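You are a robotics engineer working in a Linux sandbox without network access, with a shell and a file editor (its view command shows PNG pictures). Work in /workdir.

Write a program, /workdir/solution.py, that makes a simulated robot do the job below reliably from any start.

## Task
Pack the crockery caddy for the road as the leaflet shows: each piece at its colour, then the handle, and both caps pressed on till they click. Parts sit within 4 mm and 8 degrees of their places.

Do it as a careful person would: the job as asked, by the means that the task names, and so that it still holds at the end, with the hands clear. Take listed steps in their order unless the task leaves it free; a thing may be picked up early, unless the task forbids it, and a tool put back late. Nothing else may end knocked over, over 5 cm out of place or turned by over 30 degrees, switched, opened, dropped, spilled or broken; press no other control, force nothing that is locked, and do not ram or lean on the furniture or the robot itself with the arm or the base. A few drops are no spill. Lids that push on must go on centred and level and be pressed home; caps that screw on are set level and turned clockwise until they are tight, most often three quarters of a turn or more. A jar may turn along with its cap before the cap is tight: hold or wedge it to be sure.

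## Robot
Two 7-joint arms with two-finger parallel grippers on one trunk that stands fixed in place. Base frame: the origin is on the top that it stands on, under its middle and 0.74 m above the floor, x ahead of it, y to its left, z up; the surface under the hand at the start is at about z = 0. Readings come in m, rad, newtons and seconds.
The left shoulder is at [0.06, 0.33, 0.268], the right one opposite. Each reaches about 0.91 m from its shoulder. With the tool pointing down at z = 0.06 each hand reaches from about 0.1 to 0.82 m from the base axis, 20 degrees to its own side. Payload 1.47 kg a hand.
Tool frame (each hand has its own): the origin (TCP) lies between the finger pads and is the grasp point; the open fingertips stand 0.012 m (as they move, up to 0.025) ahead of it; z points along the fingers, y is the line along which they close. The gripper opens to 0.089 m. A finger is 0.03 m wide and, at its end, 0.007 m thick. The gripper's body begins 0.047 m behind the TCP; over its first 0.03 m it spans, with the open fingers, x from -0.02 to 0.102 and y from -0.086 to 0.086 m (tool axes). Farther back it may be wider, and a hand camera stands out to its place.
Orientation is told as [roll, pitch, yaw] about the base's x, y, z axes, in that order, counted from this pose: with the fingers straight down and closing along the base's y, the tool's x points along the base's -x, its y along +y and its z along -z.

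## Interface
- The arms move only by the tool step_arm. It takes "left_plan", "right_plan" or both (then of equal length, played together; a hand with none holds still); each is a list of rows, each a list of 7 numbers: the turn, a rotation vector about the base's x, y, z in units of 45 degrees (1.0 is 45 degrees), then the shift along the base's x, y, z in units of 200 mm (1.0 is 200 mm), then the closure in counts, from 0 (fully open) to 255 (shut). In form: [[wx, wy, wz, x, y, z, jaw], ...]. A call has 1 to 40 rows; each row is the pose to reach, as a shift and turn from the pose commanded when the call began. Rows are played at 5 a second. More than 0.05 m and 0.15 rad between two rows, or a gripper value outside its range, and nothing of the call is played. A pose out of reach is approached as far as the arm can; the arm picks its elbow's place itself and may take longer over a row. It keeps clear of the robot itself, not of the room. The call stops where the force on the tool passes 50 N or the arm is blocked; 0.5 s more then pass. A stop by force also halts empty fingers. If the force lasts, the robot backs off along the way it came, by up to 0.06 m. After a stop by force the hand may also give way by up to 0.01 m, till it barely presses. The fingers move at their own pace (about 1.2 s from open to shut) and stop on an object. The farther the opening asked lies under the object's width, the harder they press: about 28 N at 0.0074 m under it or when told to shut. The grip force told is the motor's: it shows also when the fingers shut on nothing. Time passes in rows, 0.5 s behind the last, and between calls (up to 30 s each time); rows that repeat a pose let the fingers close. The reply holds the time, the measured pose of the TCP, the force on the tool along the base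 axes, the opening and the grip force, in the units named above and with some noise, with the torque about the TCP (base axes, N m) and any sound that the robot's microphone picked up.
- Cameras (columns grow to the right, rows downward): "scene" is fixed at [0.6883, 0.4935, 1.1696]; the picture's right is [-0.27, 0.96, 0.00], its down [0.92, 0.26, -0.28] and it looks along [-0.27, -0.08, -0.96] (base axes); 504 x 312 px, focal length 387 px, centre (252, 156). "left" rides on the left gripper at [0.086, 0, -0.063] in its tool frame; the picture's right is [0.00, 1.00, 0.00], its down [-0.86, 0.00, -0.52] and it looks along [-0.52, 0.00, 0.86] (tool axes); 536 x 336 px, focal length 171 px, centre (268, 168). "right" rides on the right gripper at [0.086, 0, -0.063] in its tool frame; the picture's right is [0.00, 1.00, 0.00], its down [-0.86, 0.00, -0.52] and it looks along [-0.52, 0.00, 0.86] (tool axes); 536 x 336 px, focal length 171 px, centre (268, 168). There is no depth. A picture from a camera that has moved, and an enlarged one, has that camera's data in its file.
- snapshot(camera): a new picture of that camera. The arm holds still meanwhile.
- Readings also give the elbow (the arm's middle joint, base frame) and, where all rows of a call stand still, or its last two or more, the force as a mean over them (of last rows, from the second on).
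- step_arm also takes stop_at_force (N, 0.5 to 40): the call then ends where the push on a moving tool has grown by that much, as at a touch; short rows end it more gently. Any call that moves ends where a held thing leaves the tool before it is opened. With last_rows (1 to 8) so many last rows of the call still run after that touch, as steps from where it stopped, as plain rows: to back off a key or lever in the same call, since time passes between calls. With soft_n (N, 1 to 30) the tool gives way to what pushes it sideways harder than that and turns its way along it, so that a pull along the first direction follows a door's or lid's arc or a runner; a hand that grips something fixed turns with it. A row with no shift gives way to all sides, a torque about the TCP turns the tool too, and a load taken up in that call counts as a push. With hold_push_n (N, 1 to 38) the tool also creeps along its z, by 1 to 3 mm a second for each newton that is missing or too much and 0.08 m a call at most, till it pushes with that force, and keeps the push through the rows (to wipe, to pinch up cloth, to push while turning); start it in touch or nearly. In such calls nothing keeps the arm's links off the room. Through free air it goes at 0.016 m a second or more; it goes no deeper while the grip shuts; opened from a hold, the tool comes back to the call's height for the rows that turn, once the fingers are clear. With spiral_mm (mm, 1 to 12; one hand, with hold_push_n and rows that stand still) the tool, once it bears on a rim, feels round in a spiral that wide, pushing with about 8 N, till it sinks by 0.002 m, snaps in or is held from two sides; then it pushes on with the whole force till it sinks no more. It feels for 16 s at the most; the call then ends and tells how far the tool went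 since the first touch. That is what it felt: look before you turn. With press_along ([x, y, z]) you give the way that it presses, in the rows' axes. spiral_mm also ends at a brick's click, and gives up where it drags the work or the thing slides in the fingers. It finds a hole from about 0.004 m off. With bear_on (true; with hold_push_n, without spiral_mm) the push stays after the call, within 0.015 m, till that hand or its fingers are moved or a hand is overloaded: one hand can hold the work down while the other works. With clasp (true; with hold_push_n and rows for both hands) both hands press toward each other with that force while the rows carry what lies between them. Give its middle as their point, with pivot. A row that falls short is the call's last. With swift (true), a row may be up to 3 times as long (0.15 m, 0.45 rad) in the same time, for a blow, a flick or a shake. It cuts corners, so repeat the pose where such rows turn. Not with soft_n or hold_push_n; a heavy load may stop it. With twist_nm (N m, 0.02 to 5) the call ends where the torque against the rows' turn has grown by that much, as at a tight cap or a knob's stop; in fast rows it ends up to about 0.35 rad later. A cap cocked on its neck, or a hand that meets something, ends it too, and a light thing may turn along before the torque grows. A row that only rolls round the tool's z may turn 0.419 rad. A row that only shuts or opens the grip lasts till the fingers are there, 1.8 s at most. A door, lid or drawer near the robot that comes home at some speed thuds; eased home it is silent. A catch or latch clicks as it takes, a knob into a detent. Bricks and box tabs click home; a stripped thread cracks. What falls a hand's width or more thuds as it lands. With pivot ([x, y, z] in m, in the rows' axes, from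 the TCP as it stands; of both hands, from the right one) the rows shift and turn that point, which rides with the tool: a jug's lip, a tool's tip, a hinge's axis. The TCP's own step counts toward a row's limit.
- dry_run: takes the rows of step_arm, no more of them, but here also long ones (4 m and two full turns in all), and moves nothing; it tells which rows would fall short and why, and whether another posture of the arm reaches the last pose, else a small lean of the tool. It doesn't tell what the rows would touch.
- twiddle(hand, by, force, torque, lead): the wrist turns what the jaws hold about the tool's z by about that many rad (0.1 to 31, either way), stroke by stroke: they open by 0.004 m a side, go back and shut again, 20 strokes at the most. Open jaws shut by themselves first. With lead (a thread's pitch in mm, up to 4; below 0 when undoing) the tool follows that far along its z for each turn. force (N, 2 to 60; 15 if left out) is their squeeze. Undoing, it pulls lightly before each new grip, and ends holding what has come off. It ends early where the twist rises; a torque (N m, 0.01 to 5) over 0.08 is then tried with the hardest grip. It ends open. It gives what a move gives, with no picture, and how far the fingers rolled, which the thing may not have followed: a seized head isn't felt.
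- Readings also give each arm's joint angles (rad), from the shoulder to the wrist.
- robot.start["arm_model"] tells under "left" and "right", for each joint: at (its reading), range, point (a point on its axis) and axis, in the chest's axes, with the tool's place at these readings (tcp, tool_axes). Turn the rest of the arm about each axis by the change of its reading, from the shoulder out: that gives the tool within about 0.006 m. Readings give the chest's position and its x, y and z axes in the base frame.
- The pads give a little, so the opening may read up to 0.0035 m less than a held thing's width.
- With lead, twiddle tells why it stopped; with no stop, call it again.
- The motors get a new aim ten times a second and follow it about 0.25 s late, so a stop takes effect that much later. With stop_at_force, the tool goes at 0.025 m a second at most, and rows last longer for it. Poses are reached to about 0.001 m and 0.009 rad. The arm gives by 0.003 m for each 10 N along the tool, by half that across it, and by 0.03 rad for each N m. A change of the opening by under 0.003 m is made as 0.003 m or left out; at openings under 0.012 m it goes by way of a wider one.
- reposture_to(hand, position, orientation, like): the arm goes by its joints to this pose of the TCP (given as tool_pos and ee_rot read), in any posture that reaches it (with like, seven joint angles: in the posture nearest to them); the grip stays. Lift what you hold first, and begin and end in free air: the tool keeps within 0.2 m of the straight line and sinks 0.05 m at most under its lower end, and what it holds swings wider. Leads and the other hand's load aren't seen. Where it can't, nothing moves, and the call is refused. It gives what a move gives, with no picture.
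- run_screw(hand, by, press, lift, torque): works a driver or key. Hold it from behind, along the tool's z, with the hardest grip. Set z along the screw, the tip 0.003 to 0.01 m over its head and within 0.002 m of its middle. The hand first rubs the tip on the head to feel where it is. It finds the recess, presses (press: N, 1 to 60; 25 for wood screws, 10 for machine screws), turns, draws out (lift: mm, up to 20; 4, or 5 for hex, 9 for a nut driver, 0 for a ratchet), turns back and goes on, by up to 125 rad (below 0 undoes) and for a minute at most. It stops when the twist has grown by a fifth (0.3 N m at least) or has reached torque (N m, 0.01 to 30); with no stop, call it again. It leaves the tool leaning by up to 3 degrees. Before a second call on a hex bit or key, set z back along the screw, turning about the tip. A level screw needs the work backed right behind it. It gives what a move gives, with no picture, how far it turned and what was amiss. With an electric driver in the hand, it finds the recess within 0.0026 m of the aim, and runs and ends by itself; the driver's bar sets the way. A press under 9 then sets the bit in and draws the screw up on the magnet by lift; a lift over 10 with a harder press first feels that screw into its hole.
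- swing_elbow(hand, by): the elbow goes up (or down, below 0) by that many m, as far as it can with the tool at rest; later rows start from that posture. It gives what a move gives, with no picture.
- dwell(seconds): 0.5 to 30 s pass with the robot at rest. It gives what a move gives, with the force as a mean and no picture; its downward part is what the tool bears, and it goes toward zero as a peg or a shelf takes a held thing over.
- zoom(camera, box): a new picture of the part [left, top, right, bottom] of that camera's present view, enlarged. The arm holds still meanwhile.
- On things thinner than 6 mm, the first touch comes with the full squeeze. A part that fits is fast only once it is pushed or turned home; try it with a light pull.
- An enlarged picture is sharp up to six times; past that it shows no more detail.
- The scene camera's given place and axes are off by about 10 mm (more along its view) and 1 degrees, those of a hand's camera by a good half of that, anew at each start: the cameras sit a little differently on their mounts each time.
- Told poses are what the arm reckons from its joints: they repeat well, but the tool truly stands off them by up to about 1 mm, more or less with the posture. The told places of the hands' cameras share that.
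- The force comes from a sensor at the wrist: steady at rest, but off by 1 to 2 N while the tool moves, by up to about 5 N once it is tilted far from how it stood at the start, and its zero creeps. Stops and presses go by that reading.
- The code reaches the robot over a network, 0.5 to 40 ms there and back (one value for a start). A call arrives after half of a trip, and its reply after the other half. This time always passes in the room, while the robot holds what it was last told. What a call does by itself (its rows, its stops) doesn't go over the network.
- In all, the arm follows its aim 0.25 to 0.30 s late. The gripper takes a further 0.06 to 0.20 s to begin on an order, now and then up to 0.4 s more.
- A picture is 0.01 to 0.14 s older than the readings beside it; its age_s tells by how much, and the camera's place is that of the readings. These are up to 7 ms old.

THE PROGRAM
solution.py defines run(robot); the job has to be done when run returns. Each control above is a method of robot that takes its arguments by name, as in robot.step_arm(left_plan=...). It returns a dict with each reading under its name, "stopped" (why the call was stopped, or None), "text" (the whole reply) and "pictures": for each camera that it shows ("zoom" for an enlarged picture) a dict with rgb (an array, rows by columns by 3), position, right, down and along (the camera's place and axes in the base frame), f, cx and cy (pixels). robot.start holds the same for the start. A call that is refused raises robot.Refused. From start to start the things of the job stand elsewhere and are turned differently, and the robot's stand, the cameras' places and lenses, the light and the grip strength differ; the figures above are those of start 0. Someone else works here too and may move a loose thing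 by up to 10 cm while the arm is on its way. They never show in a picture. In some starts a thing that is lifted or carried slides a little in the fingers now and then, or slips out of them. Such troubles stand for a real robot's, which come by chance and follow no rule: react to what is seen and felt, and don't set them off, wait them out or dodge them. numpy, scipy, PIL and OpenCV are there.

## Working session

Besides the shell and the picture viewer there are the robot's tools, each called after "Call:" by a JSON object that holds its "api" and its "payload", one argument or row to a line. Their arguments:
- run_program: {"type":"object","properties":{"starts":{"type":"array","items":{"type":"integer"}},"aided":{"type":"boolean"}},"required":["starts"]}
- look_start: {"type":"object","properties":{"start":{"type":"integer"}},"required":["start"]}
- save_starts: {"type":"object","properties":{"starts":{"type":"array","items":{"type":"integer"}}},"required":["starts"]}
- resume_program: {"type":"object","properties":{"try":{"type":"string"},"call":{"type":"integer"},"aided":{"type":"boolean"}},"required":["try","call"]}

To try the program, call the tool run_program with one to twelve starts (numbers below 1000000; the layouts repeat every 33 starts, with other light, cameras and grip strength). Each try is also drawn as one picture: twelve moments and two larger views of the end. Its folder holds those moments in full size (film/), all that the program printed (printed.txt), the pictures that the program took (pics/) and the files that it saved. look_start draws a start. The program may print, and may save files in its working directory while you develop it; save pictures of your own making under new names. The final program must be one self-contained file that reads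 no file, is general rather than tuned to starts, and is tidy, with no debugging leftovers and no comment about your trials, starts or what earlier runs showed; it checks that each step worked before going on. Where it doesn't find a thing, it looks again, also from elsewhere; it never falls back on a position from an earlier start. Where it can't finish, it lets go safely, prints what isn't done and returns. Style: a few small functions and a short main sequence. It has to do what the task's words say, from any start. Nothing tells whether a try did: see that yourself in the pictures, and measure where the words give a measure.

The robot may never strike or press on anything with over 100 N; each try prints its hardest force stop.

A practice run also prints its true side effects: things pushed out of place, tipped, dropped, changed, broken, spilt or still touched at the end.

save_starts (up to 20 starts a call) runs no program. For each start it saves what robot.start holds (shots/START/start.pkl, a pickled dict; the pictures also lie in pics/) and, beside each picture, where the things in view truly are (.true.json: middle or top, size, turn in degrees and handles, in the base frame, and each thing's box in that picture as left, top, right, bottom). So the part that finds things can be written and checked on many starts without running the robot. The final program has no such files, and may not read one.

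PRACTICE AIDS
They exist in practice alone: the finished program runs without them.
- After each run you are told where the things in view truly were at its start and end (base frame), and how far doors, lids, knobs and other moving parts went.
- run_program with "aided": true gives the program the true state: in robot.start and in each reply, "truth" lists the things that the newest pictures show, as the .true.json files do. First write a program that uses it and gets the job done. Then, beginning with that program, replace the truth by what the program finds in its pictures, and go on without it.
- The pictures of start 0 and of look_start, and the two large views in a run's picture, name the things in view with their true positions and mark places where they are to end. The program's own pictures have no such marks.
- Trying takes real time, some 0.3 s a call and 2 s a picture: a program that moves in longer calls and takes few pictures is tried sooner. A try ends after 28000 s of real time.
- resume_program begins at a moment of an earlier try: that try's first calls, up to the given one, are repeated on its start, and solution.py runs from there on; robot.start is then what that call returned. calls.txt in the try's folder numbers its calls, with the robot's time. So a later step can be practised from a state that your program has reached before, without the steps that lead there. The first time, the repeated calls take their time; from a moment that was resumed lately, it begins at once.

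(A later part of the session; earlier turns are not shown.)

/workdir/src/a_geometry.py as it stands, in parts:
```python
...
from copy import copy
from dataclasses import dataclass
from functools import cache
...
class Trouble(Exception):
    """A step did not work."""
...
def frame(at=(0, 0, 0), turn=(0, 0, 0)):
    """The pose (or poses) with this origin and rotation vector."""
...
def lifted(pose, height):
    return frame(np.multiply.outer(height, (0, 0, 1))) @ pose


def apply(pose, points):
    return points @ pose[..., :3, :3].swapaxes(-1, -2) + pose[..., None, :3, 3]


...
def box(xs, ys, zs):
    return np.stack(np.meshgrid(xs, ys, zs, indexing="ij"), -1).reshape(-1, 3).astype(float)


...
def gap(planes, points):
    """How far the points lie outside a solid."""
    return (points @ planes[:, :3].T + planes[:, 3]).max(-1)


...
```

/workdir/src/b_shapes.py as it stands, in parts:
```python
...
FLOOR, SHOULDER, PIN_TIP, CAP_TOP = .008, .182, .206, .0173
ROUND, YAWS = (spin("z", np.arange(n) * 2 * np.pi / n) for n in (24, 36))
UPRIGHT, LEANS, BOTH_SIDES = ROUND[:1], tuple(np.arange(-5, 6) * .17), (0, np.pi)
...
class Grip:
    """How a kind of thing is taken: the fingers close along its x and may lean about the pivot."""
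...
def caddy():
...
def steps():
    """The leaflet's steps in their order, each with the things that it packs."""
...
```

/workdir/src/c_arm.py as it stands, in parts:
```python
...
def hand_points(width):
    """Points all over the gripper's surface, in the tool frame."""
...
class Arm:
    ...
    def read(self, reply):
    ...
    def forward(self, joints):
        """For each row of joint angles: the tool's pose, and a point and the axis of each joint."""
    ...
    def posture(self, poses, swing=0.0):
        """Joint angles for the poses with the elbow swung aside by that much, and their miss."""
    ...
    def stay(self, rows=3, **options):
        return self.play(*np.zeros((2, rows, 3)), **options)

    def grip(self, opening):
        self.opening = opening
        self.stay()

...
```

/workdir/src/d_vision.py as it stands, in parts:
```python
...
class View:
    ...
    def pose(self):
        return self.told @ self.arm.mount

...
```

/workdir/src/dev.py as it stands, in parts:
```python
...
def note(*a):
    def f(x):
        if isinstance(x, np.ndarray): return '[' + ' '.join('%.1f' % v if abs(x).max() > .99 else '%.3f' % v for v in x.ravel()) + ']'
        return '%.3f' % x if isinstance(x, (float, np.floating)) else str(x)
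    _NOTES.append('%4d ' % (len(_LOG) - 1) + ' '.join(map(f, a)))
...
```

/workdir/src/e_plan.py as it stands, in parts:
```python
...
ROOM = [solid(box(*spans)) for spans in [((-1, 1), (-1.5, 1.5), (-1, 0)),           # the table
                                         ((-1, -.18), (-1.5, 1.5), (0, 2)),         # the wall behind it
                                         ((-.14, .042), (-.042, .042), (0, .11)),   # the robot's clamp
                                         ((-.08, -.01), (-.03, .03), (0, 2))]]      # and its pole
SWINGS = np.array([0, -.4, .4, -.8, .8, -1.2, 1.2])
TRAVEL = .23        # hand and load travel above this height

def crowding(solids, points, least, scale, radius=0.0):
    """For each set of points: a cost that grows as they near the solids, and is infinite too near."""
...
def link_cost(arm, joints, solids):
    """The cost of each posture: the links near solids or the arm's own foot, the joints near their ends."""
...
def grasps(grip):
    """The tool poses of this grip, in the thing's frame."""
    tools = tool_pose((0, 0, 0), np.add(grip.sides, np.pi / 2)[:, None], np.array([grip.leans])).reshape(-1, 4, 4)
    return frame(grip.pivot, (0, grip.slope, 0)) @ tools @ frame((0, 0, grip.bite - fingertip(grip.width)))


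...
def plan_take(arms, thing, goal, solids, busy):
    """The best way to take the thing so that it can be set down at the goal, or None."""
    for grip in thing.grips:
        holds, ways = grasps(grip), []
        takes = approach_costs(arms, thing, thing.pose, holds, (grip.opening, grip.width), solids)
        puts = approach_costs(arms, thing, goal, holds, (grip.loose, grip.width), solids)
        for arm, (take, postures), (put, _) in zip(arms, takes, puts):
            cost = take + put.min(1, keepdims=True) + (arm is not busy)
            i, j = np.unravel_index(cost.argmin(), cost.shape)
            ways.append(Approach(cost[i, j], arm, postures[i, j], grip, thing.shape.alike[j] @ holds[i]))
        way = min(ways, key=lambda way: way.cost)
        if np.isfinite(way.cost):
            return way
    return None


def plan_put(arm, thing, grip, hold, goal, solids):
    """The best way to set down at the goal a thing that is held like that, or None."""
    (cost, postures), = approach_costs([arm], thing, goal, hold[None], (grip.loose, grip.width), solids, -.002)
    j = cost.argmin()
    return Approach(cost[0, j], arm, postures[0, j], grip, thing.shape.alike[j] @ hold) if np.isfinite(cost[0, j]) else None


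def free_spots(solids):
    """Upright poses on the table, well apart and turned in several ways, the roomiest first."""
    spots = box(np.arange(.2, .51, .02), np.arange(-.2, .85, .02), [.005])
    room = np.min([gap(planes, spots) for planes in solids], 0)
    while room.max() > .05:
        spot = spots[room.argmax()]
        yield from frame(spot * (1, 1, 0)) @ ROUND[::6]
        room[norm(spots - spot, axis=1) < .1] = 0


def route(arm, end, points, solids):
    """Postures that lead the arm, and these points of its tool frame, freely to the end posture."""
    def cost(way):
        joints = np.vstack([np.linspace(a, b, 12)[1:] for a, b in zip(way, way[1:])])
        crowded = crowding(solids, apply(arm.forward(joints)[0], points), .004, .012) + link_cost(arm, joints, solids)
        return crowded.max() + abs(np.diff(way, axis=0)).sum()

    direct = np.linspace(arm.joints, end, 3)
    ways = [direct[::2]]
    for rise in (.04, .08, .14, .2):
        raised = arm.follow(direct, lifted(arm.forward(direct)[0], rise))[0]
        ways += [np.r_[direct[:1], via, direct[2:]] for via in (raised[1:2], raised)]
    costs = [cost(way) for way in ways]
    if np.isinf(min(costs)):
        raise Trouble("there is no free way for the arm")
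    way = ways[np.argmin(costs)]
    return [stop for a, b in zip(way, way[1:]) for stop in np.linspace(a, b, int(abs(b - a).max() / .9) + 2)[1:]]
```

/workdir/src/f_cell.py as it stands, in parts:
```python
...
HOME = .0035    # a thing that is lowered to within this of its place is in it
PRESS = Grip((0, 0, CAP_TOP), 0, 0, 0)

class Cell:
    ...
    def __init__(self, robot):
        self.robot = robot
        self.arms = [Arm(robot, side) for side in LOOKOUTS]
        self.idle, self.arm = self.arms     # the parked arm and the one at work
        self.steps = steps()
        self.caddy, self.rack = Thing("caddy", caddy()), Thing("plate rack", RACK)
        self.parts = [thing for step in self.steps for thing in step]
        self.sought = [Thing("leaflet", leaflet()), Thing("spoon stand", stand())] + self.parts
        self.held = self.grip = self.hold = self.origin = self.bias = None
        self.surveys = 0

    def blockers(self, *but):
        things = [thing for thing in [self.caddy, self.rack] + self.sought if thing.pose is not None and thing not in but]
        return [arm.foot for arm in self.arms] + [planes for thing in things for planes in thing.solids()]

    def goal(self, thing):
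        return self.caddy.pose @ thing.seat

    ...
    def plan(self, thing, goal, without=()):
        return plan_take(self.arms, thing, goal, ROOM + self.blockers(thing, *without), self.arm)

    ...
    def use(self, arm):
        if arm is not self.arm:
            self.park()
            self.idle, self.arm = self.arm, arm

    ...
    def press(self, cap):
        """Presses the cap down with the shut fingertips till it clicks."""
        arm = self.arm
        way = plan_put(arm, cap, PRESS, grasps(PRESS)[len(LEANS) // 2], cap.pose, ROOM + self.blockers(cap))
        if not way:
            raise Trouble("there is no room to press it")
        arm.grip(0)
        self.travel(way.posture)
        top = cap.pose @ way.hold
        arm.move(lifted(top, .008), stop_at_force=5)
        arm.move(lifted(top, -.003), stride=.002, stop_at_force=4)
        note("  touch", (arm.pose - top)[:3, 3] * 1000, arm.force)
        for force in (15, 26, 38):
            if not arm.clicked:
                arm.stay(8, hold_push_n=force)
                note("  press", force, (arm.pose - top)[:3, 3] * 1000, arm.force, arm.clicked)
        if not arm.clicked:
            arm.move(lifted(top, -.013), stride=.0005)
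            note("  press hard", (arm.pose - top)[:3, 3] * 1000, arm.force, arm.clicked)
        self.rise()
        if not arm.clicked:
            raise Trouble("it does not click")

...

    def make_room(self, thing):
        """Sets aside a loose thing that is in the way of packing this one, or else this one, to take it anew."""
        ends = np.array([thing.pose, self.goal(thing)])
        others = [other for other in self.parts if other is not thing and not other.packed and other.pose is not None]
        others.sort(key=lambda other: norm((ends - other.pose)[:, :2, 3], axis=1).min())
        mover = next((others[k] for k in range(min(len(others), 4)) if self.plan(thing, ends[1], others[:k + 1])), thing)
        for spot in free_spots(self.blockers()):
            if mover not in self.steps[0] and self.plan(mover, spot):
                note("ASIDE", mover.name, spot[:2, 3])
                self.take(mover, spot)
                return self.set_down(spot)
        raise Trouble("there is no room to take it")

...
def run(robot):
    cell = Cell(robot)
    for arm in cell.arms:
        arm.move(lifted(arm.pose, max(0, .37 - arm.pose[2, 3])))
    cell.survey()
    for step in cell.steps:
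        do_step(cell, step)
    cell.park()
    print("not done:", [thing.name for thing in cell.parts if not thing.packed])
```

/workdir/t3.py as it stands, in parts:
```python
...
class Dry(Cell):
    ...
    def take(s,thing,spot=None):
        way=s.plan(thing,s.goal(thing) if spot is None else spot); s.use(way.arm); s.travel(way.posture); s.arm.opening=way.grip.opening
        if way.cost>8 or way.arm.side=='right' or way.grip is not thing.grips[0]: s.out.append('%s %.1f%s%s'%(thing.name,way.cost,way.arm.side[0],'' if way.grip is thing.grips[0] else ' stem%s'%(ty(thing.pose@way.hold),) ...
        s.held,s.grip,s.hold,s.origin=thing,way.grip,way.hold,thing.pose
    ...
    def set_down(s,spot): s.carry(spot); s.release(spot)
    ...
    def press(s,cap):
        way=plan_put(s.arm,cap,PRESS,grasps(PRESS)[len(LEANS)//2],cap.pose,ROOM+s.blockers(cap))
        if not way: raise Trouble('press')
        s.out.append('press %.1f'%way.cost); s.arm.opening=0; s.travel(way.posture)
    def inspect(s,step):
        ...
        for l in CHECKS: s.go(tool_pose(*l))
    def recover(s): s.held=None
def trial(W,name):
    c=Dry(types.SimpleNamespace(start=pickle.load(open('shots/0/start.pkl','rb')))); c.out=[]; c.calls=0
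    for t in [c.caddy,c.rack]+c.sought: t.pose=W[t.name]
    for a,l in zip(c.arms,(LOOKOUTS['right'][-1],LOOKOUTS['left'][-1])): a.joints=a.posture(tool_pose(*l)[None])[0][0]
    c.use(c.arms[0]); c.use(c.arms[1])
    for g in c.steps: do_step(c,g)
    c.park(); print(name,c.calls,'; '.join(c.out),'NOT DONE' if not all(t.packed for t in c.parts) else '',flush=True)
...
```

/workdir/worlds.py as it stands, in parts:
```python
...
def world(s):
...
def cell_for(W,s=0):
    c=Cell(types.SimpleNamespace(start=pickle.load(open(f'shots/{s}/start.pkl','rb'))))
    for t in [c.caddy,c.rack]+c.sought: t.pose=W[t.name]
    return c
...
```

```bash
cd /workdir && python - <<'E'
def sub(f,a,b,n=1):
    s=open(f).read(); assert a in s,(f,a); open(f,'w').write(s.replace(a,b) if n==0 else s.replace(a,b,n))
f='src/e_plan.py'
s=open(f).read(); i=s.index('def free_spots('); j=s.index('def route(')
s=s[:i]+'''def free_spots(solids, near):
    """Upright poses on the table, well apart and turned in several ways; first the roomy ones near this point."""
    spots = box(np.arange(.2, .51, .02), np.arange(-.2, .85, .02), [.005])
    room = np.min([gap(planes, spots) for planes in solids], 0)
    merit = np.where(room > .05, np.minimum(room, .09) - .1 * norm(spots - near, axis=1), -np.inf)
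    while np.isfinite(merit.max()):
        spot = spots[merit.argmax()]
        yield from frame(spot * (1, 1, 0)) @ ROUND[::6]
        merit[norm(spots - spot, axis=1) < .1] = -np.inf


'''+s[j:]
open(f,'w').write(s)
f='src/f_cell.py'
s=open(f).read(); i=s.index('    def make_room('); j=s.index('    def recover(')
s=s[:i]+'''    def set_aside(self, thing):
        """Stands the thing on a free spot from which it can be packed."""
        for spot in free_spots(self.blockers(), self.caddy.pose[:3, 3]) if thing not in self.steps[0] else ():
            if self.plan(thing, spot) and self.plan(replace(thing, pose=spot), self.goal(thing), self.parts):
                note("ASIDE", thing.name, spot[:2, 3])
                self.take(thing, spot)
                return self.set_down(spot)
        raise Trouble("there is no room to take it")

    def make_room(self, thing):
        """Sets aside a loose thing that is in the way of packing this one, or else this one."""
        ends = np.array([thing.pose, self.goal(thing)])
        others = [other for other in self.parts if other is not thing and not other.packed and other.pose is not None]
        others.sort(key=lambda other: norm((ends - other.pose)[:, :2, 3], axis=1).min())
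        self.set_aside(next((other for k, other in enumerate(others[:4]) if self.plan(thing, ends[1], others[:k + 1])), thing))

    def will_be_cornered(self, thing):
        """Whether there will be no way to pack the thing once those before it are in the caddy."""
        before = [replace(part, pose=self.goal(part)) for part in self.parts[:self.parts.index(thing)]]
        solids = ROOM + self.blockers(*self.parts) + [planes for part in before for planes in part.solids()]
        return not plan_take(self.arms, thing, self.goal(thing), solids, self.arm)

'''+s[j:]
open(f,'w').write(s)
sub(f,'''        arm = self.arm
        way = plan_put(arm, cap, PRESS, grasps(PRESS)[len(LEANS) // 2], cap.pose, ROOM + self.blockers(cap))
        if not way:
            raise Trouble("there is no room to press it")
        arm.grip(0)''','''        way = self.plan(replace(cap, grips=[PRESS]), cap.pose, [cap])
        if not way:
            raise Trouble("there is no room to press it")
        arm = way.arm
        self.use(arm)
        arm.clicked = False
        arm.grip(0)''')
sub(f,'PRESS = Grip((0, 0, CAP_TOP), 0, 0, 0)','PRESS = Grip((0, 0, CAP_TOP), 0, 0, 0, leans=(0,))')
sub(f,'''    for step in cell.steps:
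        do_step''','''    for thing in cell.parts[4:]:
        if thing.pose is not None and cell.will_be_cornered(thing):
            try:
                cell.set_aside(thing)
            except Trouble:
                cell.recover()
    for step in cell.steps:
        do_step''')
sub('src/a_geometry.py','import dataclass','import dataclass, replace')
sub('t3.py','''        way=plan_put(s.arm,cap,PRESS,grasps(PRESS)[len(LEANS)//2],cap.pose,ROOM+s.blockers(cap))
        if not way: raise Trouble('press')
        s.out.append('press %.1f'%way.cost);''','''        way=s.plan(replace(cap,grips=[PRESS]),cap.pose,[cap])
        if not way: raise Trouble('press')
        s.use(way.arm); s.out.append('press %.1f%s'%(way.cost,way.arm.side[0]));''')
sub('t3.py','''    for g in c.steps: do''','''    for t in c.parts[4:]:
        if c.will_be_cornered(t):
            try: c.set_aside(t)
            except Trouble as e: print('early',t.name,e)
    for g in c.steps: do''')
E
cat > t4.py <<'E'
from worlds import *
c=cell_for(world(3))
for x in (.19,.21,.23,.25,.29,.33):
  out=[]
  for y in (.22,.26,.30,.34):
    c.caddy.pose=frame((x,y,0))
    for t in c.parts: t.pose=c.goal(t)
    out.append('/'.join((lambda w:'%.0f%s'%(w.cost,w.arm.side[0]) if w else '--')(c.plan(replace(cap,grips=[PRESS]),cap.pose,[cap])) for cap in c.steps[-1]))
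  print(x,out)
E
(python t3.py 0 4 > v/o1.txt 2>&1 &  python t4.py > v/o2.txt 2>&1; wait); cat v/o1.txt v/o2.txt
```

```text
ASIDE red spoon [ 0.2  -0.02]
0 145 red spoon 12.2l stem(-158, -49); press 4.7r; press 11.4l 
ASIDE green spoon [ 0.5  -0.08]
TROUBLE left cap press
TROUBLE left cap press
TROUBLE left cap press
TROUBLE left cap press
4 155 red egg cup 3.1r; yellow egg cup 2.7r; press 4.8r; left cap 12.4l; left cap 8.0r; left cap 7.0r; left cap 7.0r NOT DONE
0.19 ['4l/13r', '5r/--', '5r/17l', '7r/13l']
0.21 ['4l/6r', '5r/--', '5r/--', '5r/--']
0.23 ['4l/5r', '5l/--', '5r/--', '5r/--']
0.25 ['4l/5r', '5l/--', '5r/--', '5r/--']
0.29 ['4l/5r', '4l/--', '5l/10l', '5r/6l']
0.33 ['4l/--', '4l/--', '5l/8l', '5r/5l']
```

```bash
cd /workdir && cat > t4.py <<'E'
from worlds import *
c=cell_for(world(3)); a=c.arms[1]
for x,y in ((.33,.26),(.268,.3),(.23,.29)):
    c.caddy.pose=frame((x,y,0))
    for t in c.parts: t.pose=c.goal(t)
    cap=c.parts[-1]; sol=ROOM+c.blockers(cap)
    for k in (0,6,12):
        T=cap.pose@ROUND[k]@grasps(PRESS)[0]
        q,m=a.posture(np.repeat(lifted(T,.04)[None],7,0),SWINGS); print(x,y,k,crowding(sol,apply(T[None],hand_points(0)),.001,.006).round(1),m.round(3),link_cost(a,q,sol).round(1),q[0].round(2))
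    _,P,_=a.forward(q[:1]); print(P[0].round(3).tolist())
E
python t4.py
```

```text
0.33 0.26 0 [0.8] [0.    0.    0.    0.038 0.038 0.171 0.171] [inf inf inf 1.3 inf 0.4 1.6] [-0.05 -0.78  0.    2.55 -0.    1.37 -1.63]
0.33 0.26 6 [0.8] [0.    0.    0.    0.038 0.038 0.171 0.171] [inf inf inf 1.3 inf 0.4 1.6] [-0.05 -0.78  0.    2.55 -0.    1.37 -0.05]
0.33 0.26 12 [0.8] [0.    0.    0.    0.038 0.038 0.171 0.171] [inf inf inf 1.3 inf 0.4 1.6] [-0.05 -0.78  0.    2.55 -0.    1.37  1.52]
[[0.06, 0.33, 0.268], [0.06, 0.33, 0.268], [-0.146, 0.319, 0.476], [-0.108, 0.321, 0.513], [0.242, 0.34, 0.522], [0.242, 0.34, 0.522], [0.318, 0.344, 0.425]]
0.268 0.3 0 [0.8] [0.    0.    0.    0.066 0.066 0.212 0.212] [inf inf 2.3 inf 3.5 inf 1.8] [-0.27 -1.01  0.    2.65 -0.    1.5  -1.84]
0.268 0.3 6 [0.8] [0.    0.    0.    0.066 0.066 0.212 0.212] [inf inf 2.3 inf 2.8 inf 0.8] [-0.27 -1.01  0.    2.65 -0.    1.5  -0.27]
0.268 0.3 12 [0.8] [0.    0.    0.    0.066 0.066 0.212 0.212] [inf inf 2.3 inf 2.8 inf 0.8] [-0.27 -1.01  0.    2.65 -0.    1.5   1.3 ]
[[0.06, 0.33, 0.268], [0.06, 0.33, 0.268], [-0.179, 0.264, 0.424], [-0.152, 0.272, 0.469], [0.183, 0.364, 0.522], [0.183, 0.364, 0.522], [0.256, 0.384, 0.425]]
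0.23 0.29 0 [0.8] [0.    0.    0.    0.087 0.087 0.234 0.234] [inf inf inf inf inf inf 1.9] [-0.27 -1.18  0.    2.7  -0.    1.62 -1.84]
0.23 0.29 6 [0.8] [0.    0.    0.    0.087 0.087 0.234 0.234] [inf inf inf inf inf inf 0.7] [-0.27 -1.18  0.    2.7  -0.    1.62 -0.27]
0.23 0.29 12 [0.8] [0.    0.    0.    0.087 0.087 0.234 0.234] [inf inf inf inf inf inf 0.7] [-0.27 -1.18  0.    2.7  -0.    1.62  1.3 ]
[[0.06, 0.33, 0.268], [0.06, 0.33, 0.268], [-0.201, 0.257, 0.38], [-0.181, 0.263, 0.429], [0.145, 0.354, 0.522], [0.145, 0.354, 0.522], [0.218, 0.374, 0.425]]
```

```bash
cd /workdir && python - <<'E'
def sub(f,a,b,n=1):
    s=open(f).read(); assert a in s,(f,a); open(f,'w').write(s.replace(a,b) if n==0 else s.replace(a,b,n))
f='src/f_cell.py'
sub(f,'PRESS = Grip((0, 0, CAP_TOP), 0, 0, 0, leans=(0,))','''PRESSES = [Grip((0, .014 * np.cos(lean), CAP_TOP + .014 * np.sin(lean)), 0, 0, 0, (-lean,))     # with the fingertips' edge
           for lean in (.17, .34, .5)]''')
sub(f,'grips=[PRESS]','grips=PRESSES')
sub(f,'arm.stay(8, hold_push_n=force)','arm.stay(8, hold_push_n=force, press_along=[0, 0, -1])')
f='src/e_plan.py'
sub(f,'''    for grip in thing.grips:
        holds, ways = grasps(grip), []''','''    ways = []
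    for grip in thing.grips:
        holds = grasps(grip)''')
sub(f,'''        if np.isfinite(way.cost):
            return way
    return None
''','''        if way.cost < ROOMY:
            break
    return way if np.isfinite(way.cost) else None
''')
sub(f,'''TRAVEL = .23 ''','''ROOMY = 6       # a way that costs less than this is good enough
TRAVEL = .23 ''')
sub('t3.py','grips=[PRESS]','grips=PRESSES')
E
cat > t4.py <<'E'
from worlds import *
c=cell_for(world(3))
for x in (.21,.23,.27,.33):
  out=[]
  for y in (.25,.30):
    c.caddy.pose=frame((x,y,0))
    for t in c.parts: t.pose=c.goal(t)
    out.append('/'.join((lambda w:'%.0f%s%.1f'%(w.cost,w.arm.side[0],w.grip.leans[0]) if w else '--')(c.plan(replace(cap,grips=PRESSES),cap.pose,[cap])) for cap in c.steps[-1]))
  print(x,out)
E
(python t3.py 2 9 10 > v/o1.txt 2>&1 &  (python t4.py; python t3.py 4 7) > v/o2.txt 2>&1; wait); cat v/o1.txt v/o2.txt
```

```text
2 156 press 4.2r; press 5.2r 
9 154 right cap 9.4l; press 4.2r; press 5.2r 
10 155 press 4.2r; left cap 10.1l; press 4.7r 
0.21 ['4r-0.2/6r-0.3', '4r-0.2/6r-0.3']
0.23 ['4r-0.2/5r-0.2', '4r-0.2/6r-0.3']
0.27 ['4r-0.2/5r-0.2', '4r-0.2/5r-0.3']
0.33 ['4l-0.2/5r-0.3', '4r-0.2/5l-0.3']
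ASIDE green spoon [ 0.5  -0.08]
4 158 red egg cup 3.1r; yellow egg cup 2.7r; press 4.3r; left cap 12.4l; press 5.5r 
7 156 press 4.2r; left cap 10.6l; press 4.7r 
```

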